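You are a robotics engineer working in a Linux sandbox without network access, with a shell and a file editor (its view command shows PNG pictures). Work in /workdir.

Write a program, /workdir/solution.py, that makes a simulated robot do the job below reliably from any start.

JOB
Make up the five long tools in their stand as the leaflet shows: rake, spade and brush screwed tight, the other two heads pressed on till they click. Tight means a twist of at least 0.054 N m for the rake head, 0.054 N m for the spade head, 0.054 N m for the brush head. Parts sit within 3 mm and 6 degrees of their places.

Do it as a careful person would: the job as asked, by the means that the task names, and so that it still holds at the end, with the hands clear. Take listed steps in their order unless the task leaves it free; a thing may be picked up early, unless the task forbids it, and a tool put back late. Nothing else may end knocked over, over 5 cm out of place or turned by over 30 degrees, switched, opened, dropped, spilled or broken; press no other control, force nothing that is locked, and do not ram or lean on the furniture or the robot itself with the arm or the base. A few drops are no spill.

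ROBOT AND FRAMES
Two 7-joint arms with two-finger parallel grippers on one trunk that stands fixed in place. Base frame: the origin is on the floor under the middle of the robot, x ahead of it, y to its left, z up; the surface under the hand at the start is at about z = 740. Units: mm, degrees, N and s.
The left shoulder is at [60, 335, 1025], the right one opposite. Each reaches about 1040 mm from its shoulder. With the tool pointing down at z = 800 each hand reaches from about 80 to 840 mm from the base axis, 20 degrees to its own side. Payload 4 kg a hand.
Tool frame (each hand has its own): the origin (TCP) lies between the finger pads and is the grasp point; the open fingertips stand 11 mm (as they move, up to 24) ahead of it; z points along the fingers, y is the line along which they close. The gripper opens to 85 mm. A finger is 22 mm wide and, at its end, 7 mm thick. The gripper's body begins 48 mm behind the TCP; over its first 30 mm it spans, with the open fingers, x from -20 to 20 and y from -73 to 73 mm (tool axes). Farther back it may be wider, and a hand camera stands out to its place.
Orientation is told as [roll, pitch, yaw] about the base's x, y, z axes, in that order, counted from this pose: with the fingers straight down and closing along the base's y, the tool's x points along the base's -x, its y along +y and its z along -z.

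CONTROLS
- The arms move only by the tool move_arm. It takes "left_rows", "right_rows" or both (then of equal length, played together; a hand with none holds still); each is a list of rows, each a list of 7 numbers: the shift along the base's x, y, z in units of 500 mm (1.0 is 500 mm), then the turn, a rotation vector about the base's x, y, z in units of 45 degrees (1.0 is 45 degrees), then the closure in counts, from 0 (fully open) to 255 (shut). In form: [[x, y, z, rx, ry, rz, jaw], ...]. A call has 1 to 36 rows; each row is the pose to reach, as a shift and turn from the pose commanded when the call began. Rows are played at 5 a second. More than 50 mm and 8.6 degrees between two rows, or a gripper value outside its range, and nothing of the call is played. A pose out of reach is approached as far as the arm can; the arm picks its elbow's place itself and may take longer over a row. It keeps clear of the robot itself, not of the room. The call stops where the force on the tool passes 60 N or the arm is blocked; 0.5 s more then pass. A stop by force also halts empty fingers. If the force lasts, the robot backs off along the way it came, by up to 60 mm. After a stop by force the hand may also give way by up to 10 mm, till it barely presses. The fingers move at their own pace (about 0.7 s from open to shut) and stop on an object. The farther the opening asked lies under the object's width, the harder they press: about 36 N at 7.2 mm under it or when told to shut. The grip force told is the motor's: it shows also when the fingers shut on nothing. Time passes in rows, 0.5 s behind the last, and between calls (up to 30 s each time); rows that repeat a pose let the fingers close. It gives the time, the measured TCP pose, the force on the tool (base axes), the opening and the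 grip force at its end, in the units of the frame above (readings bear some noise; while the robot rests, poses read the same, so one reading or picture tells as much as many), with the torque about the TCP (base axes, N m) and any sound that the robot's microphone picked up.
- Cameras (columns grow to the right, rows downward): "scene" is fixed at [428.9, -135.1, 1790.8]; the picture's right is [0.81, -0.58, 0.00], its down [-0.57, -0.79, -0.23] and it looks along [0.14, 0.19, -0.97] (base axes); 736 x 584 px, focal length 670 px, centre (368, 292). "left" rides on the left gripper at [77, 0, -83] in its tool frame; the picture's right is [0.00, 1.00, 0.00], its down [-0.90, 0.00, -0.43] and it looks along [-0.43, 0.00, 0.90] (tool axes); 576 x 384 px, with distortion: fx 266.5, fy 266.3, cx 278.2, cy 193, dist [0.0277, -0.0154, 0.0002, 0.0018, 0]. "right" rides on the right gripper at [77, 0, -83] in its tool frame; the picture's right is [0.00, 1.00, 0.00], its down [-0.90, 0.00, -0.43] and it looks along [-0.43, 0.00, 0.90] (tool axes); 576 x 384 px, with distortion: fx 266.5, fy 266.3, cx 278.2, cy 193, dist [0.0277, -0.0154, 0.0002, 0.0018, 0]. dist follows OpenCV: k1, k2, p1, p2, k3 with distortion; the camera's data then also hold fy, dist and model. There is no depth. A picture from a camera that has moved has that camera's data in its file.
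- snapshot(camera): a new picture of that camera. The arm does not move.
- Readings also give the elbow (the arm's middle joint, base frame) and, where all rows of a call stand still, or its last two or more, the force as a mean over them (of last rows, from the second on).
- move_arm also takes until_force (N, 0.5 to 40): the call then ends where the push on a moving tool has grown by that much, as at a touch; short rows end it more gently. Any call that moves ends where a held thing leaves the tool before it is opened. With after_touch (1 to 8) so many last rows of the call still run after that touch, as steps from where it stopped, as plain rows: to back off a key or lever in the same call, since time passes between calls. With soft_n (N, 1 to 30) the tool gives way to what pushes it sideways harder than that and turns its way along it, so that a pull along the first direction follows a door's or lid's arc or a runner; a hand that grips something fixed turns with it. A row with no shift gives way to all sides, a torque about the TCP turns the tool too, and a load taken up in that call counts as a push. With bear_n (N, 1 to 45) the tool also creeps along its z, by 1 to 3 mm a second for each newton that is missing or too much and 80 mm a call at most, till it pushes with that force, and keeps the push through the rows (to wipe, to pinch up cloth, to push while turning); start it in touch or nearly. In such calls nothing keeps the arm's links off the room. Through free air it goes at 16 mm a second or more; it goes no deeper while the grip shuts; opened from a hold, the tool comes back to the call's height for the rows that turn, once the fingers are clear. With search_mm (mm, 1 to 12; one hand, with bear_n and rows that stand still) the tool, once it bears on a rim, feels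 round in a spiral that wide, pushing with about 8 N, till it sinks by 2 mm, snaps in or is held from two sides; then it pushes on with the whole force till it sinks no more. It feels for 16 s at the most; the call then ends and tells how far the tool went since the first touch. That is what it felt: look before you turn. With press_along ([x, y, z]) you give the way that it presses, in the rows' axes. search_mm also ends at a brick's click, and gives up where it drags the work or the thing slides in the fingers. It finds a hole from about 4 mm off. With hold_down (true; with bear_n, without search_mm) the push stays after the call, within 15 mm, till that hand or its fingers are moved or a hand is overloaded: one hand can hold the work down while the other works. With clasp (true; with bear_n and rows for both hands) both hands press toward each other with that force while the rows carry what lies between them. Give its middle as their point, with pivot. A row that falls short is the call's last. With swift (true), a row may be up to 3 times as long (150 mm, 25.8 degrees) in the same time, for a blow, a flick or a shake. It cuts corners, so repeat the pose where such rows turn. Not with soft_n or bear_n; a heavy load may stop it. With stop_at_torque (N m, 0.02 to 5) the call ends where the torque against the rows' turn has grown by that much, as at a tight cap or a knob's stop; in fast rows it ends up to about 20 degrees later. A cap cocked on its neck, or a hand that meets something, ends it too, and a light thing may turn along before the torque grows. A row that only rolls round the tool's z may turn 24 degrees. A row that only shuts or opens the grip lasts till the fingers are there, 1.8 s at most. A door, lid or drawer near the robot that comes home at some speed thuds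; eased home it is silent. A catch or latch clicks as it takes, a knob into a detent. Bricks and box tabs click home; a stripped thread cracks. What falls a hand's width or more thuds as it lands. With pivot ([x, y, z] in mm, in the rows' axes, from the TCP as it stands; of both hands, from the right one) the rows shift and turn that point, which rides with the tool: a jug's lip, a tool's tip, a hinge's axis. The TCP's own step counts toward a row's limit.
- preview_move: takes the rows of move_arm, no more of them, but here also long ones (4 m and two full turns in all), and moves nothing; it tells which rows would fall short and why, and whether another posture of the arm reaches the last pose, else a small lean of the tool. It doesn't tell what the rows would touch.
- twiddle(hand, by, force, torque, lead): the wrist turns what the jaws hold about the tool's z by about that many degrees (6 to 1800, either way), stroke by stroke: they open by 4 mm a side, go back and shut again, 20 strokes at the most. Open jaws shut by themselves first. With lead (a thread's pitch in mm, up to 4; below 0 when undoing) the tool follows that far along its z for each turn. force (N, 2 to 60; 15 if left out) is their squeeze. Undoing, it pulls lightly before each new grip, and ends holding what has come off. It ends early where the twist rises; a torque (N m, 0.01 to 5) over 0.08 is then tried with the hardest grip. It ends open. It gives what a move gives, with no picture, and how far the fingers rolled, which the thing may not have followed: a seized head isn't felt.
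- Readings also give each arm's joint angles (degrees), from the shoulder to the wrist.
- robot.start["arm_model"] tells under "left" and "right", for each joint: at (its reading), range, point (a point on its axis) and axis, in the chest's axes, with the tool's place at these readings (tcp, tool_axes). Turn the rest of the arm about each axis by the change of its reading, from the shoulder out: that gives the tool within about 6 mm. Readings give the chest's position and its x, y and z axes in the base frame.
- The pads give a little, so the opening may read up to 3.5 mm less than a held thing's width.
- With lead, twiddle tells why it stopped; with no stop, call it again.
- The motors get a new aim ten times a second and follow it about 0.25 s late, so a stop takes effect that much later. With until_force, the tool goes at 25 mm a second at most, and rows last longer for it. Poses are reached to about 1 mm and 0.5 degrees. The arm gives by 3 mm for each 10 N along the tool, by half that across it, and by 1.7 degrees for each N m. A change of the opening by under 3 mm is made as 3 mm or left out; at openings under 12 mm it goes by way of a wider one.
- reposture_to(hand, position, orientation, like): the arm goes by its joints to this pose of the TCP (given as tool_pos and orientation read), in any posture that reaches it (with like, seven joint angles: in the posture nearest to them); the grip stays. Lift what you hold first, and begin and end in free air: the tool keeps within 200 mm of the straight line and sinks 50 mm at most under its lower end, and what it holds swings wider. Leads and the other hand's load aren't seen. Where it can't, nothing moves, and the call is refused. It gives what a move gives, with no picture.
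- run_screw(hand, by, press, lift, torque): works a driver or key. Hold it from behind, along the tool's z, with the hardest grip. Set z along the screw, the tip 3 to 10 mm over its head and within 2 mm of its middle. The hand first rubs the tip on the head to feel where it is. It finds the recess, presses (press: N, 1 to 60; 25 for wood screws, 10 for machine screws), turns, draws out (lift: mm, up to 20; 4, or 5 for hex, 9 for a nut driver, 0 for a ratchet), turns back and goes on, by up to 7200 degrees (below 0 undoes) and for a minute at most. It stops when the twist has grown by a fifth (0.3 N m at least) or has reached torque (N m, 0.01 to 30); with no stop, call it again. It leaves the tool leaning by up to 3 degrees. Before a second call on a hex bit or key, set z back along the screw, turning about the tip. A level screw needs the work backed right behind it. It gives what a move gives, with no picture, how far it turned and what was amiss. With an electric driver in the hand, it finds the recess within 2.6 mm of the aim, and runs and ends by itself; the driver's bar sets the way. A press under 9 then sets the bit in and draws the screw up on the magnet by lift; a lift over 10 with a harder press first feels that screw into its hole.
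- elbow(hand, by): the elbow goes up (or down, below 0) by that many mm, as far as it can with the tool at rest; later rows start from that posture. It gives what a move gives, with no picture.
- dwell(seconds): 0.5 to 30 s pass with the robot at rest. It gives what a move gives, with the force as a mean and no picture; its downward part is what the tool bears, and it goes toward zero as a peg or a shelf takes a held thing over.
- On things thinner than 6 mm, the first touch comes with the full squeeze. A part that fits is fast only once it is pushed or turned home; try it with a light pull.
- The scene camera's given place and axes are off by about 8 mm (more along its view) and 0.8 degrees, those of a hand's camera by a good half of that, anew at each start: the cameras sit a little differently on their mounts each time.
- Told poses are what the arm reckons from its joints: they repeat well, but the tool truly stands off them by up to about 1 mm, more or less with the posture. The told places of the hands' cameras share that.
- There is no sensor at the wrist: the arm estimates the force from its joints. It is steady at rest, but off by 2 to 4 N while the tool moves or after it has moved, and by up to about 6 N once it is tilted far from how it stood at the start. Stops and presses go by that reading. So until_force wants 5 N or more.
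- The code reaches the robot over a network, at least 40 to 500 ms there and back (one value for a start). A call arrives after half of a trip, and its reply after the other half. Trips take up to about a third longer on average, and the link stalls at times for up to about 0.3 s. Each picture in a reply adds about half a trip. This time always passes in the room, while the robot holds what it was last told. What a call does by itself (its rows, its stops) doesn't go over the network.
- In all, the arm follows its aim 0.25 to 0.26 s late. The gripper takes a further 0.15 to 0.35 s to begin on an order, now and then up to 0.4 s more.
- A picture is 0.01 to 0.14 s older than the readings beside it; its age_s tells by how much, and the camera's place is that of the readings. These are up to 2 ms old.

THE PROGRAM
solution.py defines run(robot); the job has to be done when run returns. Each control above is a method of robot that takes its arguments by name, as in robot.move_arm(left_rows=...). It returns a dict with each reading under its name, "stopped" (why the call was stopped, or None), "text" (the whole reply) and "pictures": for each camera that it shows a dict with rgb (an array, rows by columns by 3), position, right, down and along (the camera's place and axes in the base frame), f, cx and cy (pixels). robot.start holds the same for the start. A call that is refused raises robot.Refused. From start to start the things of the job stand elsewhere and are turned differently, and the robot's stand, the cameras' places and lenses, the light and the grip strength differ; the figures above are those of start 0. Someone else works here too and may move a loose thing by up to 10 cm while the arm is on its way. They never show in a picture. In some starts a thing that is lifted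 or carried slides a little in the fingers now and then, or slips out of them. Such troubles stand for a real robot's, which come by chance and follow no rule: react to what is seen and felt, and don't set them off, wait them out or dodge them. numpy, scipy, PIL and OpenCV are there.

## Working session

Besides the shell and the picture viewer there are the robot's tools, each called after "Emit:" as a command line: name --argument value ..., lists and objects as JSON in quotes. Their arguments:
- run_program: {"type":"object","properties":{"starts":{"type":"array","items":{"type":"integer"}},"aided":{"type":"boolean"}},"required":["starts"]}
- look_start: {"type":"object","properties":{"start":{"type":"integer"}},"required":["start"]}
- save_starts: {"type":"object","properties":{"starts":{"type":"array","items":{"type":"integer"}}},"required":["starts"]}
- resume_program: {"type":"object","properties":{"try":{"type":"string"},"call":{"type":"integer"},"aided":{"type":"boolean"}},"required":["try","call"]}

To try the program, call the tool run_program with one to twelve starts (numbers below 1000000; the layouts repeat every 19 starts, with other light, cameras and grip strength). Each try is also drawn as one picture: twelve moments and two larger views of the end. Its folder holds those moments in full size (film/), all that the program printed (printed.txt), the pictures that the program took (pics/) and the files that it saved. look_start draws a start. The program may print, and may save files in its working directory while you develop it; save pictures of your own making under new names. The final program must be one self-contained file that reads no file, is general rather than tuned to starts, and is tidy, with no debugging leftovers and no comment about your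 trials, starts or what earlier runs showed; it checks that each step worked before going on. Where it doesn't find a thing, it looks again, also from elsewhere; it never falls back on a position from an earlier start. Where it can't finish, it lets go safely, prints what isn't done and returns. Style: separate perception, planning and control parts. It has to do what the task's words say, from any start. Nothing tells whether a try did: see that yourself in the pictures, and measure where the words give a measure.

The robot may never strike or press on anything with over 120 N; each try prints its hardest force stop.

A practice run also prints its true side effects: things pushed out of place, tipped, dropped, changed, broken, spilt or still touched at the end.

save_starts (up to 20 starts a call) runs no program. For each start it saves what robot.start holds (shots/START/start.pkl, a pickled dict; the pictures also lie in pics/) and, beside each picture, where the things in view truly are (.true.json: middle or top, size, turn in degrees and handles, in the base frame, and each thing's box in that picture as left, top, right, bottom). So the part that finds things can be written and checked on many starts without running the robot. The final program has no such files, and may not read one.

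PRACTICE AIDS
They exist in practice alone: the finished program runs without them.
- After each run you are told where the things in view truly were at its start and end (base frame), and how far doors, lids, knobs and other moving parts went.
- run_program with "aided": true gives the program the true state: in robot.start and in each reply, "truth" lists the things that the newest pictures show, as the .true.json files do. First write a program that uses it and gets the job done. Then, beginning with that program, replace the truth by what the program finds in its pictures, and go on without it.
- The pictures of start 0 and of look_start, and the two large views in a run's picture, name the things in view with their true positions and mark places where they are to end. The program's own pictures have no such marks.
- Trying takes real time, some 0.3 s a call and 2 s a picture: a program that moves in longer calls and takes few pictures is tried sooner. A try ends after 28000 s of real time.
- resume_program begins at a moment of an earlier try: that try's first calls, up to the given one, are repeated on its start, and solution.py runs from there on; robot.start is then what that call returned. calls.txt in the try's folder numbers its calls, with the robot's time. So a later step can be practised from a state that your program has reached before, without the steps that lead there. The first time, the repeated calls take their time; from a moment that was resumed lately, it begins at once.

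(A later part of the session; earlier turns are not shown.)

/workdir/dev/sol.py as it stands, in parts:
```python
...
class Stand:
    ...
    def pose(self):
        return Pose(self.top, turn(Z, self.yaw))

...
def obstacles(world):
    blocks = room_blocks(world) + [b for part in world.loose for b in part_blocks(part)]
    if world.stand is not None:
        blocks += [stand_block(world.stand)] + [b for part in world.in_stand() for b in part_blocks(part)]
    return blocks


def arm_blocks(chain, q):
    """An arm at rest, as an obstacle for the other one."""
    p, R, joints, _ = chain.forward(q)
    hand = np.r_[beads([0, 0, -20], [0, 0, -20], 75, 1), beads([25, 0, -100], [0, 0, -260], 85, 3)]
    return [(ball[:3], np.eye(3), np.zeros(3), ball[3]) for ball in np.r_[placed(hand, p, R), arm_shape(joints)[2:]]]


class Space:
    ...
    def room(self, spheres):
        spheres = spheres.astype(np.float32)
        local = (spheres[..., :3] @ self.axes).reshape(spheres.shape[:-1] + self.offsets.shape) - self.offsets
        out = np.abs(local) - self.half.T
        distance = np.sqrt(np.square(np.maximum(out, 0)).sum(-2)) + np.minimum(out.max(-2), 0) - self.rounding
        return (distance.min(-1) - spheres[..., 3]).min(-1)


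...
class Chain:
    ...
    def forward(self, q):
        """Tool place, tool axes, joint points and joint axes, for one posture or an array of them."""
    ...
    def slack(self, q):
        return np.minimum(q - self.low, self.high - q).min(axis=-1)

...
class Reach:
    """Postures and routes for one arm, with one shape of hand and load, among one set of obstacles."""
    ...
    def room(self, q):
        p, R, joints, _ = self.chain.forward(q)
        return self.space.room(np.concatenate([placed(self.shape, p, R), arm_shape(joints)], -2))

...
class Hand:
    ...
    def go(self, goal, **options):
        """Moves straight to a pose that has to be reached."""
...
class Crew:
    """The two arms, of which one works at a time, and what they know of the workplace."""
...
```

```bash
cd /workdir/dev; cat mock.py; cat logtail.py; cat truthw.py
```

```text
import sol, pickle, json, glob, sys, time, traceback
from sol import *
exec(open('/workdir/dev/truthw.py').read())
def setup(n,seed=0):
    rng=np.random.default_rng(n+100*seed)
    start=pickle.load(open(f'/workdir/shots/{n}/start.pkl','rb'))
    th={}
    for f in glob.glob(f'/workdir/shots/{n}/pics/*.true.json'):
        for t in json.load(open(f))['things']: th[(t['name'],tuple(t['centre']))]=t
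    th=list(th.values()); loose=true_loose(th); st=true_stand(th)
    loose=[Part.lying(p.kind,p.middle,rng.uniform(0,360)) if p.kind in (TAMPER,) or (seed and p.kind.role=='head') else p for p in loose]
    lf=[t for t in th if t['name']=='leaflet']
    if lf:
        lean=wrap(2*(lf[0]['yaw']+90))/2; leaflet=((np.array(lf[0]['centre'])-97*heading(lean))[:2],lean,220.)
    else: leaflet=(np.array([st.top[0]+190,st.top[1]+70]),0.,220.)
    lim=dict(front=min(p.middle[0] if p.kind.role!='handle' else p.pose.p[0] for p in loose)-12,wall=max(490,st.top[1]+480),border=st.top[1]-320,leaflet=leaflet)
    return start,st,loose,lim
class R:
    class Refused(Exception): pass
def go(n,seed=0,verbose=False):
    start,st,loose,lim=setup(n,seed); robot=R(); robot.start=start; T=dict(t=0.0,ev=[])
    def _play(h,rows,goal,**o):
        q,ok=h.chain.settle(h.q,goal,30); T['t']+=0.2*len(rows)+0.8
        if not ok or h.chain.slack(q)<0: T['ev'].append('UNREACH')
        h.q=q;h.pose=h.aim=goal;h.width=h.opening if h.jaw<255 else T['w']; return dict(stopped=None)
    def swing(h,q): T['t']+=np.abs(q-h.q).max()/20+1; h.q=q;h.pose=h.aim=Pose(*h.chain.forward(q)[:2]);return True
    class Pic:
        def __init__(s,h): s.tool=h.pose
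        def behind(s,*a): return s
    Hand._play=_play;Hand.swing=swing;Hand.picture=lambda h:Pic(h);Hand.twist_about=lambda h,a:0.2*(h.jaw==255)
    sol.find_stand=lambda p:st; sol.calibrate=lambda p,s:(np.zeros(6),s); sol.find_limits=lambda p,w:replace(w,**lim)
    def fp(p,w,wanted):
        if not T.get('seen'): T['seen']=1; return [(0.7,x) for x in loose]
        return [(0.7,x) for x in w.loose]
    sol.find_parts=fp; sol.refit_stand=lambda p,w:w.stand; sol.refit_held=lambda p,h:(0.7,h)
    def rl(p,w,part): T['w']=part.kind.width; return 0.7,part
    sol.refit_loose=rl; sol.refit_seated=lambda p,w,k,s:(0.6,0.0) if (k.role,s) in w.fitted else (0,0)
    class J(Job):
        def lower(s,h,k,f): h.go(f.home); h.clicks+=(k is WIPER)
        def pick(s,part,h,g,q): T['ev'].append(f"{part.kind.name[:3]}:{h.side[0]}"+(f"{g.style[1]:.0f}" if g.style[1] not in (-12,38) else '')); Job.pick(s,part,h,g,q)
        def put_down(s,h,f): T['ev'].append('DOWN'); Job.put_down(s,h,f)
        def screw(s,k): T['w']=13.5; p=s.best(lambda pl:pl.screwing(k)); T['ev'].append(f'scr:{p and p[0].side[0]}{p and p[1].angle:.0f}' if p else 'NOSCREW'); Job.screw(s,k)
    t0=time.time(); sol.print=lambda *a:T['ev'].append(' '.join(map(str,a)))
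    try: J(robot).run()
    except Exception: traceback.print_exc()
    print(n,len(loose),'sim %d cpu %d'%(T['t'],time.time()-t0),' '.join(T['ev']),flush=True)
if __name__=='__main__':
    for n in map(int,sys.argv[2:]): go(n,int(sys.argv[1]))
import pickle, sys, time, traceback, json
exec(open('/workdir/dev/truthw.py').read()) if False else None
LOG, STATE = [], {}
_T0 = time.process_time()


def _picture(self):
    self._read(self.robot.dwell(seconds=0.5))
    reply = self.robot.snapshot(camera=self.side)
    data = reply["pictures"][self.side]
    pic = Picture(data, self.pose, self.width, self.camera_fix)
    pic.truth = reply.get("truth", [])
    f = sys._getframe(1)
    tag = f.f_code.co_name
    if tag == "look":
        tag = sys._getframe(2).f_code.co_name
        if tag.startswith("<"): tag = sys._getframe(3).f_code.co_name
    job = STATE["job"]
    def dump(part): return None if part is None else (part.kind.name, part.pose.p, part.pose.R)
    w = job.world
    LOG.append(dict(tag=tag, side=self.side, data={k: v for k, v in data.items() if k != "rgb"}, p=self.pose.p, R=self.pose.R,
                    width=self.width, truth=pic.truth, fix=self.camera_fix, load=dump(self.load), task=STATE.get("task"),
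                    part=dump(f.f_locals.get("part")) if isinstance(f.f_locals.get("part"), Part) else None,
                    loose=[dump(p) for p in w.loose], fitted=set(w.fitted),
                    stand=None if w.stand is None else (w.stand.top, w.stand.yaw), limits=(w.front, w.wall, w.border, w.leaflet)))
    pic.index = len(LOG) - 1
    return pic


Hand.picture = _picture
_read0 = Hand._read


def _read(self, reply):
    STATE["t"] = reply.get("time_s", STATE.get("t"))
    STATE["reply"] = reply
    if reply.get("heard"): print("      heard", reply["heard"], "at", STATE["t"])
    return _read0(self, reply)


Hand._read = _read


def traced(cls, name, show=lambda *a: ""):
    f = getattr(cls, name)
    def g(self, *a, **k):
        print(f"[{STATE.get('t')} s, cpu {time.process_time() - _T0:.0f}, pic {len(LOG)}] {name} {show(*a)}")
        if name == "fit": STATE["task"] = (a[0].name, a[1])
        return f(self, *a, **k)
    setattr(cls, name, g)


traced(Job, "fit", lambda kind, slot: f"{kind.name} {slot}")
traced(Job, "pick", lambda part, hand, grasp, *a: f"{part.kind.name} {part.middle.round()} {hand.side} {np.round(grasp.style).tolist()}")
traced(Job, "move_aside", lambda part, *a: part.kind.name)
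traced(Job, "screw", lambda head, *a: head.name)
traced(Job, "survey")
_swing0 = Hand.swing


def _swing(self, q):
    ok = _swing0(self, q)
    if not ok: print("      refused", self.side, self.q.round(), q.round())
    elif np.abs(self.q - q).max() > 12: print("      other posture", self.side, self.q.round(), q.round())
    return ok


Hand.swing = _swing
_init0 = Job.__init__


def _init(self, robot):
    STATE["job"] = self
    _init0(self, robot)


Job.__init__ = _init
_run0 = run


def run(robot):
    try:
        _run0(robot)
    except Exception:
        traceback.print_exc(file=sys.stdout)
    finally:
        print(f"end at {STATE.get('t')} s, cpu {time.process_time() - _T0:.0f}, {len(LOG)} pictures")
        pickle.dump(LOG, open("log.pkl", "wb"))
def kind_named(name):
    for k in HANDLES + HEADS + [FERRULE]:
        if k.name.split()[0] == name.split()[0]:
            return k


def true_part(t):
    kind = kind_named(t["name"])
    c = np.array(t["centre"], float)
    if t["tilt"] < 30 or (kind is FERRULE and t["tilt"] > 150):
        if kind is FERRULE and c[2] < 750: c[2] = 747.5
        return Part.standing(kind, c - Z * kind.length / 2)
    return Part.lying(kind, c, t["yaw"] + (90 if kind.role == "handle" else -90))


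def true_stand(things):
    for t in things:
        if t["name"] == "tool stand":
            return Stand(np.array([*t["centre"][:2], 782.0]), t["yaw"])


def true_loose(things):
    return [true_part(t) for t in things if kind_named(t["name"]) and t["centre"][2] < 765]
```

```bash
cd /workdir/src; cat s1_picture.py s2_stand.py s4_parts.py
```

```text
# ======================================================================================================
# Perception: pictures, and the outlines of things in them
# ======================================================================================================

class Picture:
    """A picture of a hand's camera. `fix` corrects the camera's told place (mm) and axes (degrees)."""

    def __init__(self, data, tool, opening, fix):
        self.tone = np.log(np.asarray(data["rgb"], np.float32) + 16.0)  # a colour cast only shifts these values
        self.tool, self.opening = tool, opening
        self.focal = np.array([data["f"], data.get("fy", data["f"])])
        self.centre, self.lens = np.array([data["cx"], data["cy"]]), np.array(data.get("dist", np.zeros(5)), float)
        axes = Rotation.from_matrix(np.array([data["right"], data["down"], data["along"]]).T).as_matrix()
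        self.told = Pose(np.array(data["position"], float), axes)
        self.correct(fix)

    def correct(self, fix):
        """Sets the camera's place, and marks what the fingers hide from there."""
        self.eye = self.corrected(fix)
        self.clear = np.ones(self.tone.shape[:2], np.float32)
        margin = 0.5 if self.opening < 40.0 else 2.5 if np.any(fix) else 7.0
        self.clear = self.behind([self.tool.world(corners) for corners in finger_bodies(self.opening)], margin).clear

    def corrected(self, fix):
        return Pose(self.told.world(fix[:3]), self.told.R @ Rotation.from_rotvec(fix[3:], degrees=True).as_matrix())

    def behind(self, bodies, margin=2.0):
        """The same picture, less what some convex bodies (arrays of corners) hide."""
        rest = copy(self)
        rest.clear = self.clear.copy()
        for corners in bodies:
            corners = np.linspace(corners, corners[:, None], 5).reshape(-1, 3) if len(corners) < 20 else corners
            local = self.eye.local(corners)
            corners = corners[local[:, 2] > np.abs(local[:, :2]).max(axis=1) / 1.5]
            if len(corners) > 2:
                hull = cv2.convexHull(self.project(corners).round().astype(np.int32))
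                cv2.fillConvexPoly(rest.clear, hull, 0)
                cv2.polylines(rest.clear, [hull], True, 0, 1 + round(2 * margin / self.pixel_size(corners.mean(axis=0))))
        return rest

    def project(self, points, eye=None):
        local = (eye or self.eye).local(points)
        x, y = np.moveaxis((local[..., :2] / np.maximum(local[..., 2:], 1.0)).clip(-1.5, 1.5), -1, 0)
        k1, k2, p1, p2, k3 = self.lens
        r2 = x * x + y * y
        gain = 1 + r2 * (k1 + r2 * (k2 + r2 * k3))
        bent = [x * gain + 2 * p1 * x * y + p2 * (r2 + 2 * x * x), y * gain + p1 * (r2 + 2 * y * y) + 2 * p2 * x * y]
        return np.stack(bent, -1) * self.focal + self.centre

    def pixel_size(self, point):
        return max(self.eye.local(point)[2], 30.0) / self.focal[0]

    def read(self, pixels):
        """The tones at a table of pixels, and whether each is in plain view."""
        pixels = np.asarray(pixels, np.float32)
        return (cv2.remap(self.tone, pixels, None, cv2.INTER_LINEAR, borderMode=cv2.BORDER_REPLICATE),
                cv2.remap(self.clear, pixels, None, cv2.INTER_LINEAR) > 0.99)

    def sample(self, points):
        return self.read(self.project(points))

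    def grey(self, stand):
        """The tone of the mat round the stand."""
        points = grid(np.arange(-220.0, 130.0, 8.0), np.arange(-270.0, 400.0, 8.0), TABLE) + stand.top * [1, 1, 0]
        tones, seen = self.behind([stand_corners(stand)]).sample(points)
        tones = tones[seen] if seen.sum() > 30 else self.tone[::8, ::8].reshape(-1, 3)
        warmth = tones[:, 0] - tones[:, 2]
        return np.median(tones[warmth <= np.percentile(warmth, 15) + 0.15], axis=0)


def grid(xs, ys, z):
    return np.stack(np.broadcast_arrays(xs[:, None], ys[None, :], z), -1)


def shifted(image, di, dj):
    """An image whose element [i, j] is the given one's [i + di, j + dj]."""
    return np.roll(image, (-round(di), -round(dj)), (0, 1))


def box(x, y, low, high):
    return np.array([[i * x, j * y, z] for i in (-1, 1) for j in (-1, 1) for z in (low, high)], float)


def turned_body(*rings):
    """The corners of a round body, from its (length along, radius) pairs."""
    return np.array([r * heading(a) + s * Z for s, r in rings for a in range(0, 360, 15)])


def finger_bodies(opening):
    """The fingers and their links as convex bodies in the tool's frame."""
    h, tip = opening / 2, fingertip(opening)
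    knee, heel = finger_links(opening)
    finger = [np.r_[box(11.0, 3.5, tip - 1.0, tip) + (h + 3.5) * Y, box(11.0, 6.5, tip - 38.0, tip - 9.0) + (h + 6.5) * Y],
              np.r_[box(19.0, 8.0, tip - 52.0, tip - 37.0) + (h + 8.0) * Y, box(19.0, 8.0, -85.0, -75.0) + 13.0 * Y],
              np.r_[box(14.5, 7.5, -7.5, 9.0) + [0.0, *knee], box(14.5, 7.5, -7.5, 7.5) + [0.0, *heel]]]
    return [body * [1, side, 1] for body in finger for side in (-1, 1)]


def stand_corners(stand):
    return stand.pose.world(box(*STAND_HALF, -STAND_HEIGHT, 0.0))


@lru_cache(maxsize=None)
def bodies_of(kind):
    """A part as convex bodies: (material, corners in the part's frame)."""
    if kind.role == "handle":
        return [(COLOURS[kind.slot], box(8.0, 8.0, 0.0, GRIP_LENGTH)),
                ("wood", turned_body((GRIP_LENGTH, SHAFT_RADIUS), (SHAFT_END - 3.0, SHAFT_RADIUS), (SHAFT_END, 3.3))),
                ("brass", turned_body((SHAFT_END, STUD_RADIUS), (kind.length - 1.5, STUD_RADIUS), (kind.length, 1.2)))]
    if kind is FERRULE:
        return [("copper", turned_body((0.0, 8.0), (15.0, 8.0))),
                ("bore", turned_body((15.0, 5.3))), ("bore", turned_body((0.0, 5.3)))]
    blade = np.array([[x, side * y, s] for s, y in ((17, 6.5), (22.5, 12), (38.5, 11.4), (52, 0))
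                      for side in (-1, 1) for x in (-1, 1)])
    sponge = np.concatenate([box(8.0, 10.5, 20.5, 42.5), box(4.5, 14.0, 20.5, 42.5), box(4.5, 10.5, 17.0, 46.0),
                             box(6.6, 12.6, 18.4, 44.6), box(7.0, 13.0, 20.5, 42.5), box(7.0, 10.5, 18.0, 45.0)])
    bulk = {RAKE: [("steel", box(1.5, 14.0, 17.0, 27.0))]
            + [("tine", box(1.2, 1.2, 27.0, 44.0) + y * Y) for y in np.linspace(-12.8, 12.8, 5)],
            SPADE: [("steel", blade)],
            BRUSH: [("bristle", turned_body((17.0, 5.5), (40.0, 7.5)))],
            TAMPER: [("cork", turned_body((17.0, 10.6), (41.0, 13.5), (42.0, 12.5)))],
            WIPER: [("sponge", sponge)]}[kind]
    return [("brass", turned_body((0.0, SOCKET_RADIUS), (SOCKET_LENGTH, SOCKET_RADIUS), (17.0, 5.5)))] + bulk


def bodies_at(part):
    return [(material, part.pose.world(corners)) for material, corners in bodies_of(part.kind)]


def corners_of(parts):
    return [corners for part in parts for _, corners in bodies_at(part)]


def tool_corners(world):
    """What stands up out of the stand."""
    return [np.maximum(corners, [-np.inf, -np.inf, world.stand.top[2]]) for corners in corners_of(world.in_stand())]


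# Next to the mat's grey: the range of lightness, of red less green, and of green less blue.
MATERIALS = {
    "red": ((-1.4, 0.5), (0.35, 1.3), (-0.15, 0.15)),
    "yellow": ((-0.9, 0.5), (-0.03, 0.3), (0.5, 1.5)),
    "green": ((-1.4, 0.45), (-0.8, -0.2), (0.12, 0.75)),
    "blue": ((-1.3, 0.45), (-0.65, -0.13), (-0.8, -0.27)),
    "white": ((-0.3, 1.0), (-0.08, 0.05), (-0.2, 0.03)),
    "wood": ((-0.3, 0.6), (0.02, 0.2), (0.12, 0.42)),
    "brass": ((-1.3, 0.45), (0.08, 0.47), (0.3, 1.2)),
    "copper": ((-1.45, 0.3), (0.28, 0.9), (0.12, 0.75)),
    "bore": ((-2.0, -0.85), (0.15, 0.8), (-0.07, 0.35)),
    "steel": ((-0.3, 0.9), (-0.07, 0.05), (-0.2, 0.04)),
    "tine": ((-0.6, 0.8), (-0.07, 0.07), (-0.2, 0.05)),
    "bristle": ((-1.7, -0.65), (-0.03, 0.12), (-0.12, 0.08)),
    "cork": ((-0.45, 0.6), (-0.02, 0.26), (0.1, 0.48)),
    "sponge": ((-0.9, 0.35), (0.08, 0.6), (0.6, 1.3)),
}
SHADES = np.array([[1 / 3, 1, 0], [1 / 3, -1, 1], [1 / 3, 0, -1]], np.float32)


def likeness(tones, ranges):
    """How well tones, taken from the mat's, suit a material's ranges: 0 to 1."""
    ranges = np.asarray(ranges, np.float32)
    shades = tones @ SHADES
    out = np.maximum(np.maximum(ranges[..., 0] - shades, shades - ranges[..., 1]), 0) / np.float32([0.3, 0.12, 0.14])
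    return np.exp(-np.square(out).sum(-1))


def edginess(step):
    """How clear an edge a step in tone makes: 0 to 1."""
    size = np.sqrt(np.square(step).mean(-1))
    return size / (size + 0.2)


@dataclass(frozen=True, eq=False)
class Outline:
    """Points on the edges that an eye sees, their outward directions, points well inside, and the material there."""
    points: np.ndarray
    outward: np.ndarray
    inner: np.ndarray
    ranges: np.ndarray

    @staticmethod
    def of(bodies, eye, spacing):
        centre = np.mean([corners.mean(axis=0) for _, corners in bodies], axis=0)
        distance, view = np.linalg.norm(centre - eye), unit(centre - eye)
        plane = np.linalg.svd(view[None])[2][1:]

        def flat(points):
            return (points - eye) @ plane.T * (distance / ((points - eye) @ view))[:, None]

        nearer, columns = [], []
        for material, corners in sorted(bodies, key=lambda body: np.linalg.norm(body[1].mean(axis=0) - eye)):
            ring = corners[cv2.convexHull(flat(corners).astype(np.float32), returnPoints=False)[:, 0]]
            ring = np.r_[ring, ring[:1]]
            starts, sides = flat(ring)[:-1], np.diff(flat(ring), axis=0)
            lengths = np.linalg.norm(sides, axis=1) + 1e-9
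            normals = sides[:, ::-1] * [1, -1] / lengths[:, None]
            ends = np.cumsum(lengths)
            along = np.arange(spacing / 2, ends[-1], spacing)
            side = np.searchsorted(ends, along)
            points = ring[side + 1] + (ring[side] - ring[side + 1]) * ((ends[side] - along) / lengths[side])[:, None]
            shown = np.ones(len(points), bool)
            for other_starts, other_normals in nearer:
                shown &= ((flat(points)[:, None] - other_starts) * other_normals).sum(-1).max(axis=1) > 0.3
            nearer.append((starts, normals))
            outward = normals[side] @ plane
            depth = np.minimum(((flat(points) - flat(corners).mean(axis=0)) * normals[side]).sum(-1), 3.5)
            ranges = np.broadcast_to(MATERIALS[material], (len(points), 3, 2))
            columns.append([column[shown] for column in (points, outward, points - depth[:, None] * outward, ranges)])
        return Outline(*(np.concatenate(column) for column in zip(*columns)))

    @property
    def weights(self):
        """The few points at the ends of a long thing count more than the many along its sides."""
        return np.square(self.outward @ self.outward.T).mean(axis=1) ** -0.7

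    def across(self, picture):
        return unit(picture.project(self.points + 0.1 * self.outward) - picture.project(self.points))

    def match(self, picture, grey, move):
        """For each of a batch of motions: how well each point lies on an edge of its colour, and how much it counts."""
        pixels, across = picture.project(move(self.points)), self.across(picture)
        (inside, seen), (outside, also_seen) = picture.read(pixels - across), picture.read(pixels + across)
        colour = 1.0 if grey is None else likeness(picture.sample(move(self.inner))[0] - grey, self.ranges)
        return edginess(inside - outside) * (0.3 + 0.7 * colour), (seen & also_seen) * self.weights

    def gaps(self, picture, move):
        """For a batch of like motions: how many pixels each point lies from the edge next to it, and how sure that is."""
        pixels, across, steps = picture.project(move(self.points)), self.across(picture), np.linspace(-2.5, 2.5, 11)
        tones, seen = picture.read(pixels[0] + steps[:, None, None] * across)
        slopes = np.square(np.square(np.diff(np.exp(tones), axis=0)).sum(-1)) + 1e-6
        edge = (steps[1:] - 0.25) @ slopes / slopes.sum(axis=0)
        return ((pixels - pixels[0]) * across).sum(-1) - edge, seen.all(axis=0) * edginess(tones[2] - tones[-3]) ** 2


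def search(score, spans, steps, finest):
    """The best offsets within some spans: a grid of the given steps first, then finer ones round the best."""
    steps = np.array(steps, float)
    axes = [np.arange(-np.ceil(span / step), np.ceil(span / step) + 1) for span, step in zip(spans, steps)]
    offsets = np.stack(np.meshgrid(*axes, indexing="ij"), -1).reshape(-1, len(steps)) * steps
    around = np.stack(np.meshgrid(*[(0, -1, 1)] * len(steps), indexing="ij"), -1).reshape(-1, len(steps))
    best = offsets[np.argmax(score(offsets))]
    for _ in range(25):
        choice = np.argmax(score(best + around * steps / 2))
        best = best + around[choice] * steps / 2
        if choice == 0:
            steps = steps / 2
        if steps[0] <= finest:
            break
    return best


# ======================================================================================================
# Perception: the stand, the cameras' true places, and the bounds of the workplace
# ======================================================================================================

# The step in tone from the stand's wood to each of its dots, and to a hole.
DOT_STEPS = unit([[0.15, -0.8, -0.45], [0.2, 0.45, -0.45], [-0.85, 0.05, -0.05], [-0.7, -0.05, 0.7], [0.15, 0.45, 0.9]])
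HOLE_STEP = unit([-1.0, -0.9, -0.6])
MARKS = [(np.array([(slot - 2) * HOLE_PITCH, DOT_ROW, 0.6]), DOT_STEPS[slot]) for slot in SLOTS] + \
        [(np.array([(slot - 2) * HOLE_PITCH, HOLE_ROW, 0.0]), HOLE_STEP) for slot in SLOTS]
BARE_WOOD = 17.0    # of the table's top, round the mat
CELL = 2.0
XS, YS = np.arange(300.0, 1040.0, CELL), np.arange(-560.0, 740.0, CELL)


def blend(pictures, z, maps_of):
    """Maps over the level z, as a mean of the pictures' own in which the nearest count most, and where any is known."""
    points, total, weights = grid(XS, YS, z), 0.0, 1e-9
    for picture in pictures:
        tones, seen = picture.sample(points)
        seen = cv2.erode(seen.astype(np.uint8), np.ones((3, 3)))
        weight = (seen * (300.0 / np.linalg.norm(points - picture.eye.p, axis=-1)) ** 8).astype(np.float32)
        total, weights = total + np.array(maps_of(picture, tones)) * weight, weights + weight
    return total / weights, weights > 1e-4


def find_stand(pictures):
    """Looks all over for the row of dots and holes."""
    def spots(_, tones):
        middle = cv2.blur(tones, (5, 5))
        steps = np.array([middle - shifted(cv2.blur(tones, (2, 2)), *(6.5 * heading(a)[:2])) for a in range(0, 360, 45)])
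        return [np.sort(steps @ np.float32(step), axis=0)[1].clip(0.0, 0.3) for step in (*DOT_STEPS, HOLE_STEP)]

    maps = [cv2.GaussianBlur(cv2.dilate(image, np.ones((2, 2))), (0, 0), 1.0)
            for image in blend(pictures, TABLE + STAND_HEIGHT, spots)[0]]
    found = []
    for yaw in np.arange(-180.0, 180.0, 3.0):
        score = sum(shifted(maps[min(i, 5)], *(turn(Z, yaw) @ place / CELL)[:2]) * (1.0 if i < 5 else 0.4)
< truncated lines 291-299 >
... the stand and their pixel."""
    square = np.array([HOLE_SIDE / 2 * (heading(a) + share * heading(a + 90)) for a in range(0, 360, 90)
                       for share in np.linspace(-0.7, 0.7, 6)])
    shapes = [(DOT_RADIUS * turned_body((0, 1)), turned_body((0, 1))),
              (square, np.repeat([heading(a) for a in range(0, 360, 90)], 6, axis=0))]
    marks = []
    for i, (place, step) in enumerate(MARKS):
        rim, outward = shapes[i >= 5]
        pixels = picture.project(stand.pose.world(place + rim))
        across = unit(picture.project(stand.pose.world(place + rim + 0.1 * outward)) - pixels)

        def steps(offsets):
            (inside, seen), (outside, also_seen) = (picture.read(pixels + offsets[:, None] + side * across) for side in (-1, 1))
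            return (inside - outside) @ step * (seen & also_seen)

        size = picture.pixel_size(stand.pose.world(place))
        offset = search(lambda offsets: np.sqrt(steps(offsets).clip(0.0, None)).mean(axis=1), [span / size] * 2, [1.5] * 2, 0.1)
        if np.percentile(steps(offset[None]), 12) > 0.1:
            marks.append([*place, *(picture.project(stand.pose.world(place)) + offset)])
    return np.array(marks).reshape(-1, 5)


def adjust(pictures, stand, span, fix=None):
    """Fits the stand, and with `fix` also the camera's correction, to the marks. Gives (stand, fix, marks used)."""
    marks = [stand_marks(picture, stand, span) for picture in pictures]

    def errors(values):
        pose = Stand(stand.top + values[:3], stand.yaw + values[3]).pose
        eyes = [picture.eye if fix is None else picture.corrected(values[4:]) for picture in pictures]
        return [picture.project(pose.world(seen[:, :3]), eye) - seen[:, 3:] for picture, seen, eye in zip(pictures, marks, eyes)]

    def residuals(values):
        height = stand.top[2] + values[2] - TABLE - STAND_HEIGHT
        doubts = values[:4] * [0.01, 0.01, 10.0, 2.0] if fix is None else [height * 2.0, *values[4:] / 30]
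        return np.r_[np.concatenate(errors(values)).ravel(), doubts]

    values = least_squares(residuals, np.r_[np.zeros(4), [] if fix is None else fix], loss="cauchy", f_scale=0.7).x
    used = int((np.linalg.norm(np.concatenate(errors(values)), axis=1) < 1.2).sum())
    return Stand(stand.top + values[:3], stand.yaw + values[3]), values[4:], used


def calibrate(pictures, stand):
    """A camera's correction and the stand's place, from the camera's views of the stand; None if they are too poor."""
    fix = np.zeros(6)
    for span in (12.0, 4.0):
        stand, fix, used = adjust(pictures, stand, span, fix)
        for picture in pictures:
            picture.correct(fix)
    return (fix, stand) if used >= 20 else None


def refit_stand(picture, world):
    """The stand's place if it still is about where it was, else None."""
    stand, _, used = adjust([picture.behind(tool_corners(world), 1.0)], world.stand, 7.0)
    return stand if used >= 2 else None


def find_limits(pictures, world):
    """The world with the table's edge, the wall, the neighbour's mat and the leaflet, as far as they show."""
    def shades(picture, tones):
        return np.moveaxis((tones - picture.grey(world.stand)) @ SHADES, -1, 0)

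    def mat_ends(share, places, start, way):
        """The first of the places, going one way from the start, where hardly any of the grey mat shows."""
        beyond = places[(share < 0.15) & (way * (places - start) > 0)]
        return beyond[::way][0] if len(beyond) else places[::way][-1]

    (light, red, yellow), known = blend([p.behind([stand_corners(world.stand)], 6.0) for p in pictures], TABLE, shades)
    mat, (x, y, _) = known & (red + yellow < 0.13) & (light > -0.7), world.stand.top
    across = mat[(XS > 480) & (XS < 780)].mean(axis=0)
    along = mat[:, (YS > y - 250) & (YS < y + 400)].mean(axis=1)
    return replace(world, wall=mat_ends(across, YS, y + 170, 1) + BARE_WOOD, border=mat_ends(across, YS, y - 170, -1),
                   front=mat_ends(along, XS, x - 60, -1) - BARE_WOOD, leaflet=find_leaflet(light, known) or world.leaflet)


def find_leaflet(light, known):
    """Its foot is a long straight edge with white paper behind it."""
    rise = (shifted(light, 1.5, 0) + shifted(light, 4, 0) - shifted(light, -1.5, 0) - shifted(light, -4, 0)) / 2
    rise = (rise.clip(0.0, 0.25) * (shifted(light, 2, 0) > 0.05) * shifted(known, 4, 0) * shifted(known, -4, 0))
    found = []
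    for lean in np.arange(-25.0, 25.1, 0.5):
        slope = -np.tan(np.radians(lean))
        level = cv2.warpAffine(rise.astype(np.float32), np.array([[1, 0, 0], [slope, 1, -slope * len(YS) / 2]]),
                               rise.shape[::-1], flags=cv2.WARP_INVERSE_MAP | cv2.INTER_LINEAR)
        score = cv2.blur(level, (round(2 * LEAFLET_HALF * np.cos(np.radians(lean)) / CELL), 1)) * (XS > 650)[:, None]
        i, j = np.unravel_index(np.argmax(score), score.shape)
        found.append((score[i, j], XS[i] + slope * (YS[j] - YS.mean()), YS[j], lean))
    score, x, y, lean = max(found)
    return (np.array([x, y]), lean, LEAFLET_HALF + 10.0) if score > 0.13 else None


# ======================================================================================================
# Perception: parts on the table, in the hand and in the stand
# ======================================================================================================

FAINT, CLEAR = 0.3, 0.5     # qualities of a fit: under the first it is none, over the second it is beyond doubt


def motion(about, shifts, turns):
    """A batch of rigid motions, as a function of points; the turns are rotation vectors in degrees."""
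    R = Rotation.from_rotvec(turns, degrees=True).as_matrix()
    return lambda points: (points - about) @ R.transpose(0, 2, 1) + (about + shifts)[:, None]


def fit_part(views, part, about, freedoms, spans, bodies=None, caution=0.0):
    """Moves a part till its outline suits the views, which are (picture, the mat's tone) pairs. Each of the
    freedoms is a shift and a turn about a point, worth about 1 mm. With caution, it moves no farther than the
    views give cause for. Gives (quality from 0 to 1, part)."""
    freedoms, bodies = np.array(freedoms, float), bodies or bodies_at(part)
    size = min(picture.pixel_size(part.middle) for picture, _ in views)
    spacing = max(2.0 * size, np.ptp(np.concatenate([corners for _, corners in bodies]), axis=0).max() / 50)
    outlines = [Outline.of(bodies, picture.eye.p, spacing) for picture, _ in views]

    def moves(offsets):
        return motion(about, *np.hsplit(offsets @ freedoms, 2))

    def quality(offsets):
        good, weight = map(np.hstack, zip(*(o.match(*view, moves(offsets)) for o, view in zip(outlines, views))))
        return (good * weight).sum(axis=1) / np.maximum(weight.sum(axis=1), 0.5 * outlines[0].weights.sum())

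    best = search(lambda offsets: quality(offsets) - caution * np.linalg.norm(offsets, axis=1),
                  spans, [np.clip(2.0 * size, 1.0, 1.5)] * len(spans), 0.2)
    score, nudges = float(quality(best[None])[0]), np.eye(len(spans) + 1, len(spans), -1)
    for _ in range(6):
        gaps, weight = map(np.hstack, zip(*(o.gaps(view[0], moves(best + nudges)) for o, view in zip(outlines, views))))
        slopes, weight = gaps[1:] - gaps[0], weight / (1 + np.square(gaps[0] / 0.6)) / (weight.sum() + 1e-6)
        stiffness = (slopes * weight) @ slopes.T + (caution / 5 + 1e-3) * np.eye(len(spans))
        best = best - np.linalg.solve(stiffness, (slopes * weight) @ gaps[0] + caution / 5 * best).clip(-1.5, 1.5)
    shift, twist = np.split(best @ freedoms, 2)
    pose = part.pose.turned(Rotation.from_rotvec(twist, degrees=True).as_matrix(), about).shifted(shift)
    return score, Part(part.kind, pose)


def slide(direction):
    return [*direction, 0.0, 0.0, 0.0]


def swivel(axis, radius):
    return [0.0, 0.0, 0.0, *np.degrees(axis / radius)]


def table_views(pictures, world):
    """The pictures less what the stand and its tools hide, each with the mat's tone."""
    hiding = [stand_corners(world.stand), *tool_corners(world)]
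    return [(picture.behind(hiding, 3.0), picture.grey(world.stand)) for picture in pictures]


def fit_loose(views, part, span):
    """Fits a part on the table in the two views that show it best."""
    def merit(view):
        seen = view[0].sample(np.concatenate(corners_of([part]))[None])[1].mean()
        return seen ** 3 / np.linalg.norm(view[0].eye.p - part.middle) ** 2

    views = sorted(views, key=merit, reverse=True)[:2]
    views = [view for view in views if merit(view) >= 0.35 * merit(views[0])]
    if part.upright:
        return fit_part(views, part, part.middle, [slide(X), slide(Y)], [span, span])
    along = heading(bearing(part.axis))
    freedoms = [slide(along), slide(np.cross(Z, along)), swivel(Z, part.kind.length / 2)]
    quality, part = fit_part(views, part, part.middle, freedoms, [span + part.kind.length / 40, span, 3.0])
    return quality * (0.8 if part.kind is FERRULE else 1.0), part   # its plain outline suits too much else


def candidates(views, world, shapes):
    """Likely places of parts; the shapes are those parts at the origin, pointing along x."""
    materials = sorted({material for shape in shapes for material, _ in bodies_of(shape.kind)})
    greys = {picture: grey for picture, grey in views}

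    def maps_of(picture, tones):
        edges = [edginess(shifted(tones, i, j) - shifted(tones, -i, -j)) for i, j in ((1, 0), (1, 1), (0, 1), (-1, 1))]
        return edges + [likeness(tones - greys[picture], MATERIALS[material]) for material in materials]

    maps, known = blend(list(greys), TABLE + 8.0, maps_of)
    foot, lean, half = world.leaflet
    places = grid(XS, YS, 0.0)
    sheet = Pose(np.array([*foot, 0.0]), turn(Z, lean)).local(places)
    allowed = known & ((sheet[..., 0] < -4.0) | (np.abs(sheet[..., 1]) > half)) & (places[..., 0] > world.front - 15.0) \
        & (places[..., 1] < world.wall - 5.0) & (places[..., 1] > world.border - 130.0)
    busy = cv2.blur(maps[:4].mean(axis=0), (13, 13)) * allowed
    for shape in shapes:
        material, corners = bodies_at(shape)[0]
        anchor = corners.mean(axis=0) * [1, 1, 0]
        rank = cv2.blur(maps[4 + materials.index(material)], (5, 5)) * busy
        cells = np.argpartition(-rank.ravel(), 3000)[:3000]
        outline = Outline.of(bodies_at(shape), [0.0, 0.0, 1e4], max(3.0, shape.kind.length / 25))
        layers = [4 + [MATERIALS[m] for m in materials].index(tuple(map(tuple, r))) for r in outline.ranges]
        directions = [0.0] if shape.upright else np.arange(0.0, 360.0, 4.0 if shape.kind.role == "handle" else 12.0)

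        def looked_up(layer, points, direction):
            i, j = ((points - anchor) @ turn(Z, direction).T / CELL).round().astype(int).T[:2]
            return maps.take(cells[:, None] + (np.array(layer) * len(XS) + i) * len(YS) + j, mode="clip")

        scores = []
        for direction in directions:
            bins = np.round([(bearing(n) + direction) / 45.0 for n in outline.outward]).astype(int) % 4
            colours = looked_up(layers, outline.inner, direction)
            scores.append((looked_up(bins, outline.points, direction) * (0.3 + 0.7 * colours)).mean(axis=1))
        spots, best = places.reshape(-1, 3)[cells], np.max(scores, axis=0)
        for _ in range(14 if shape.kind is FERRULE else 2 if shape.kind.role == "handle" else 5):
            k = np.argmax(best)
            spin_by = turn(Z, directions[np.argmax(scores, axis=0)[k]])
            yield Part(shape.kind, shape.pose.turned(spin_by, anchor).shifted(spots[k] - anchor))
            best[np.linalg.norm(spots - spots[k], axis=1) < 14.0] = -1.0


def find_parts(pictures, world, wanted):
    """(quality, part) for those of the wanted kinds, one entry for each part, that show on the table."""
    views = table_views(pictures, world)
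    shapes = [Part.lying(kind, np.zeros(2), 0.0) for kind in dict.fromkeys(wanted)]
    shapes += [Part.standing(FERRULE, TABLE * Z)] if FERRULE in wanted else []
    fits = [fit_loose(views, part, 3.0) for part in candidates(views, world, shapes)]
    sites = []      # each holds the fits that are rivals for one spot, the best first
    for quality, part in sorted(fits, key=lambda fit: fit[0], reverse=True):
        if quality > FAINT and part.middle[0] > world.front - 8.0:
            site = next((site for site in sites if gap_between(part, site[0][1]) < 9.0), None)
            sites.append([(quality, part)]) if site is None else site.append((quality, part))
    table = [[next((fit for fit in site if fit[1].kind is kind), (0.0, None)) for site in sites] for kind in wanted]
    chosen = linear_sum_assignment(np.reshape([[fit[0] ** 2 for fit in row] for row in table], (len(wanted), -1)), True)
    return [table[i][j] for i, j in zip(*chosen) if table[i][j][1] is not None]


def gap_between(a, b):
    """The least distance between the axes of two parts."""
    first, second = (np.linspace(part.at(4.0), part.at(part.kind.length - 4.0), 25) for part in (a, b))
    return np.linalg.norm(first[:, None] - second, axis=-1).min()


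def refit_loose(picture, world, part):
    """(quality, part) for a part on the table, from close by."""
    return fit_loose(table_views([picture], world), part, 6.0)


def refit_held(picture, held):
    """(quality, part in the tool's frame) for a held part, which may have slid or swung between the pads.
    In the hand's shade its colours tell nothing, and only a handle is long enough to show how far off it is."""
    part, (x, y, z), views = held.carried_to(picture.tool), picture.tool.R.T, [(picture, None)]
    upward = np.cross(y, unit(part.middle - picture.eye.p))
    quality, seen = fit_part(views, part, part.middle, [slide(y), slide(upward)], [2.5, 9.0], caution=0.005)
    if part.kind.role == "handle":
        part = Part(part.kind, part.pose.shifted((seen.middle - part.middle) @ y * y))
        bodies = bodies_at(part) + [(COLOURS[part.kind.slot], part.pose.world(box(8.0, 8.0, GRIP_LENGTH, GRIP_LENGTH)))]
        freedoms = [slide(x), slide(z), swivel(y, 70.0), slide(y)]
        quality, seen = fit_part(views, part, part.at(70.0), freedoms, [10.0, 5.0, 6.0, 0.0], bodies, caution=0.01)
    return quality, seen.held_by(picture.tool)


def refit_seated(picture, world, kind, slot):
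    """(quality, how far above its home) for a part in the stand; a blade may face any way."""
    home = world.stand.seated(kind, slot)
    views, freedoms = [(picture, picture.grey(world.stand))], [slide(Z), slide(home.pose.R[:, 1])]
    fits = [fit_part(views, Part.standing(kind, home.pose.p, world.stand.inward + facing), home.pose.p, freedoms,
                     [9.0, 2.0], caution=0.005) for facing in (range(0, 180, 20) if kind in (RAKE, SPADE) else [0])]
    quality, part = max(fits, key=lambda fit: fit[0])
    return quality, part.pose.p[2] - home.pose.p[2]
```

View /workdir/start0/pics/000_scene.png

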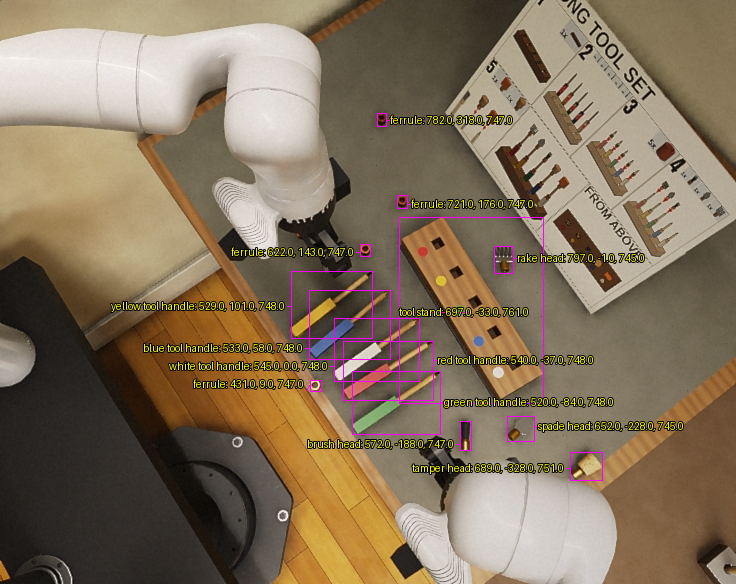

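```bash
cd /workdir/dev; cat > d1.py <<'E'
import mock, sol, sys, traceback
from sol import *
t0=Crew.travel
def travel(self,hand,postures):
    postures=list(islice(postures,8))
    try: t0(self,hand,postures)
    except NoWay:
        other=self.other(hand)
        reach = Reach(hand.chain, obstacles(self.world) + arm_blocks(other.chain, other.q), hand.opening, hand.load)
        print('NOWAY',hand.side,[f.name for f in traceback.extract_stack()[-5:-1]],len(postures),'from',hand.q.round(),hand.pose.p.round(),'room',reach.room(hand.q).round(),'slack',hand.chain.slack(hand.q).round())
        for q in postures[:2]: print('    to',q.round(),hand.chain.forward(q)[0].round(),reach.room(q).round())
        raise
Crew.travel=travel
for n in sys.argv[2:]: mock.go(int(n),int(sys.argv[1]))
E
timeout 500 python d1.py 0 1 3 4 2>&1 | cut -c1-400
```

```text
NOWAY right ['run', 'persist', 'survey', 'look'] 8 from [ 45.  69.  -0.  28.  35.  82. -92.] [687.  56. 877.] room 18.0 slack 26.0
    to [  38.   62.  -22.  100.  121.   73. -151.] [630.  28. 834.] 62.0
    to [  32.   65.  -33.  100.  125.   80. -146.] [630.  28. 834.] 62.0
NOWAY right ['run', 'persist', 'survey', 'look'] 8 from [ 45.  69.  -0.  28.  35.  82. -92.] [687.  56. 877.] room 18.0 slack 26.0
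    to [  38.   62.  -22.  100.  121.   73. -151.] [630.  28. 834.] 62.0
    to [  32.   65.  -33.  100.  125.   80. -146.] [630.  28. 834.] 62.0
NOWAY right ['run', 'persist', 'survey', 'look'] 8 from [ 45.  69.  -0.  28.  35.  82. -92.] [687.  56. 877.] room 18.0 slack 26.0
    to [  38.   62.  -22.  100.  121.   73. -151.] [630.  28. 834.] 62.0
    to [  32.   65.  -33.  100.  125.   80. -146.] [630.  28. 834.] 62.0
NOWAY right ['run', 'persist', 'survey', 'look'] 8 from [ 45.  69.  -0.  28.  35.  82. -92.] [687.  56. 877.] room 18.0 slack 26.0
    to [  38.   62.  -22.  100.  121.   73. -151.] [630.  28. 834.] 62.0
    to [  32.   65.  -33.  100.  125.   80. -146.] [630.  28. 834.] 62.0
1 15 sim 187 cpu 5 Setback: the right arm found no way. Setback: the right arm found no way. Setback: the right arm found no way. Setback: the right arm found no way. Giving up. Not done: the red handle at the red dot, the yellow handle at the yellow dot, the green handle at the green dot, the blue handle at the blue dot, the white handle at the white dot, the ferrule at the red dot, the ferrule a
NOWAY right ['run', 'persist', 'survey', 'look'] 0 from [ 55.  24.   0.  94.  27.  50. -71.] [446.  40. 982.] room 149.0 slack 51.0
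NOWAY right ['run', 'persist', 'survey', 'look'] 0 from [ 55.  24.   0.  94.  27.  50. -71.] [446.  40. 982.] room 149.0 slack 51.0
NOWAY right ['run', 'persist', 'survey', 'look'] 0 from [ 55.  24.   0.  94.  27.  50. -71.] [446.  40. 982.] room 149.0 slack 51.0
NOWAY right ['run', 'persist', 'survey', 'look'] 0 from [ 55.  24.   0.  94.  27.  50. -71.] [446.  40. 982.] room 149.0 slack 51.0
3 15 sim 161 cpu 2 Setback: the right arm found no way. Setback: the right arm found no way. Setback: the right arm found no way. Setback: the right arm found no way. Giving up. Not done: the red handle at the red dot, the yellow handle at the yellow dot, the green handle at the green dot, the blue handle at the blue dot, the white handle at the white dot, the ferrule at the red dot, the ferrule a
NOWAY right ['run', 'persist', 'survey', 'look'] 8 from [ 47.  66.   0.  35.  36.  78. -93.] [673.  66. 877.] room 9.0 slack 33.0
    to [  32.   64.  -33.  103.  128.   80. -147.] [618.  35. 834.] 62.0
    to [  38.   61.  -23.  103.  124.   73. -153.] [618.  35. 834.] 62.0
NOWAY right ['run', 'persist', 'survey', 'look'] 8 from [ 47.  66.   0.  35.  36.  78. -93.] [673.  66. 877.] room 9.0 slack 33.0
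    to [  32.   64.  -33.  103.  128.   80. -147.] [618.  35. 834.] 62.0
    to [  38.   61.  -23.  103.  124.   73. -153.] [618.  35. 834.] 62.0
NOWAY right ['run', 'persist', 'survey', 'look'] 8 from [ 47.  66.   0.  35.  36.  78. -93.] [673.  66. 877.] room 9.0 slack 33.0
    to [  32.   64.  -33.  103.  128.   80. -147.] [618.  35. 834.] 62.0
    to [  38.   61.  -23.  103.  124.   73. -153.] [618.  35. 834.] 62.0
NOWAY right ['run', 'persist', 'survey', 'look'] 8 from [ 47.  66.   0.  35.  36.  78. -93.] [673.  66. 877.] room 9.0 slack 33.0
    to [  32.   64.  -33.  103.  128.   80. -147.] [618.  35. 834.] 62.0
    to [  38.   61.  -23.  103.  124.   73. -153.] [618.  35. 834.] 62.0
4 15 sim 186 cpu 6 Setback: the right arm found no way. Setback: the right arm found no way. Setback: the right arm found no way. Setback: the right arm found no way. Giving up. Not done: the red handle at the red dot, the yellow handle at the yellow dot, the green handle at the green dot, the blue handle at the blue dot, the white handle at the white dot, the ferrule at the red dot, the ferrule a
```

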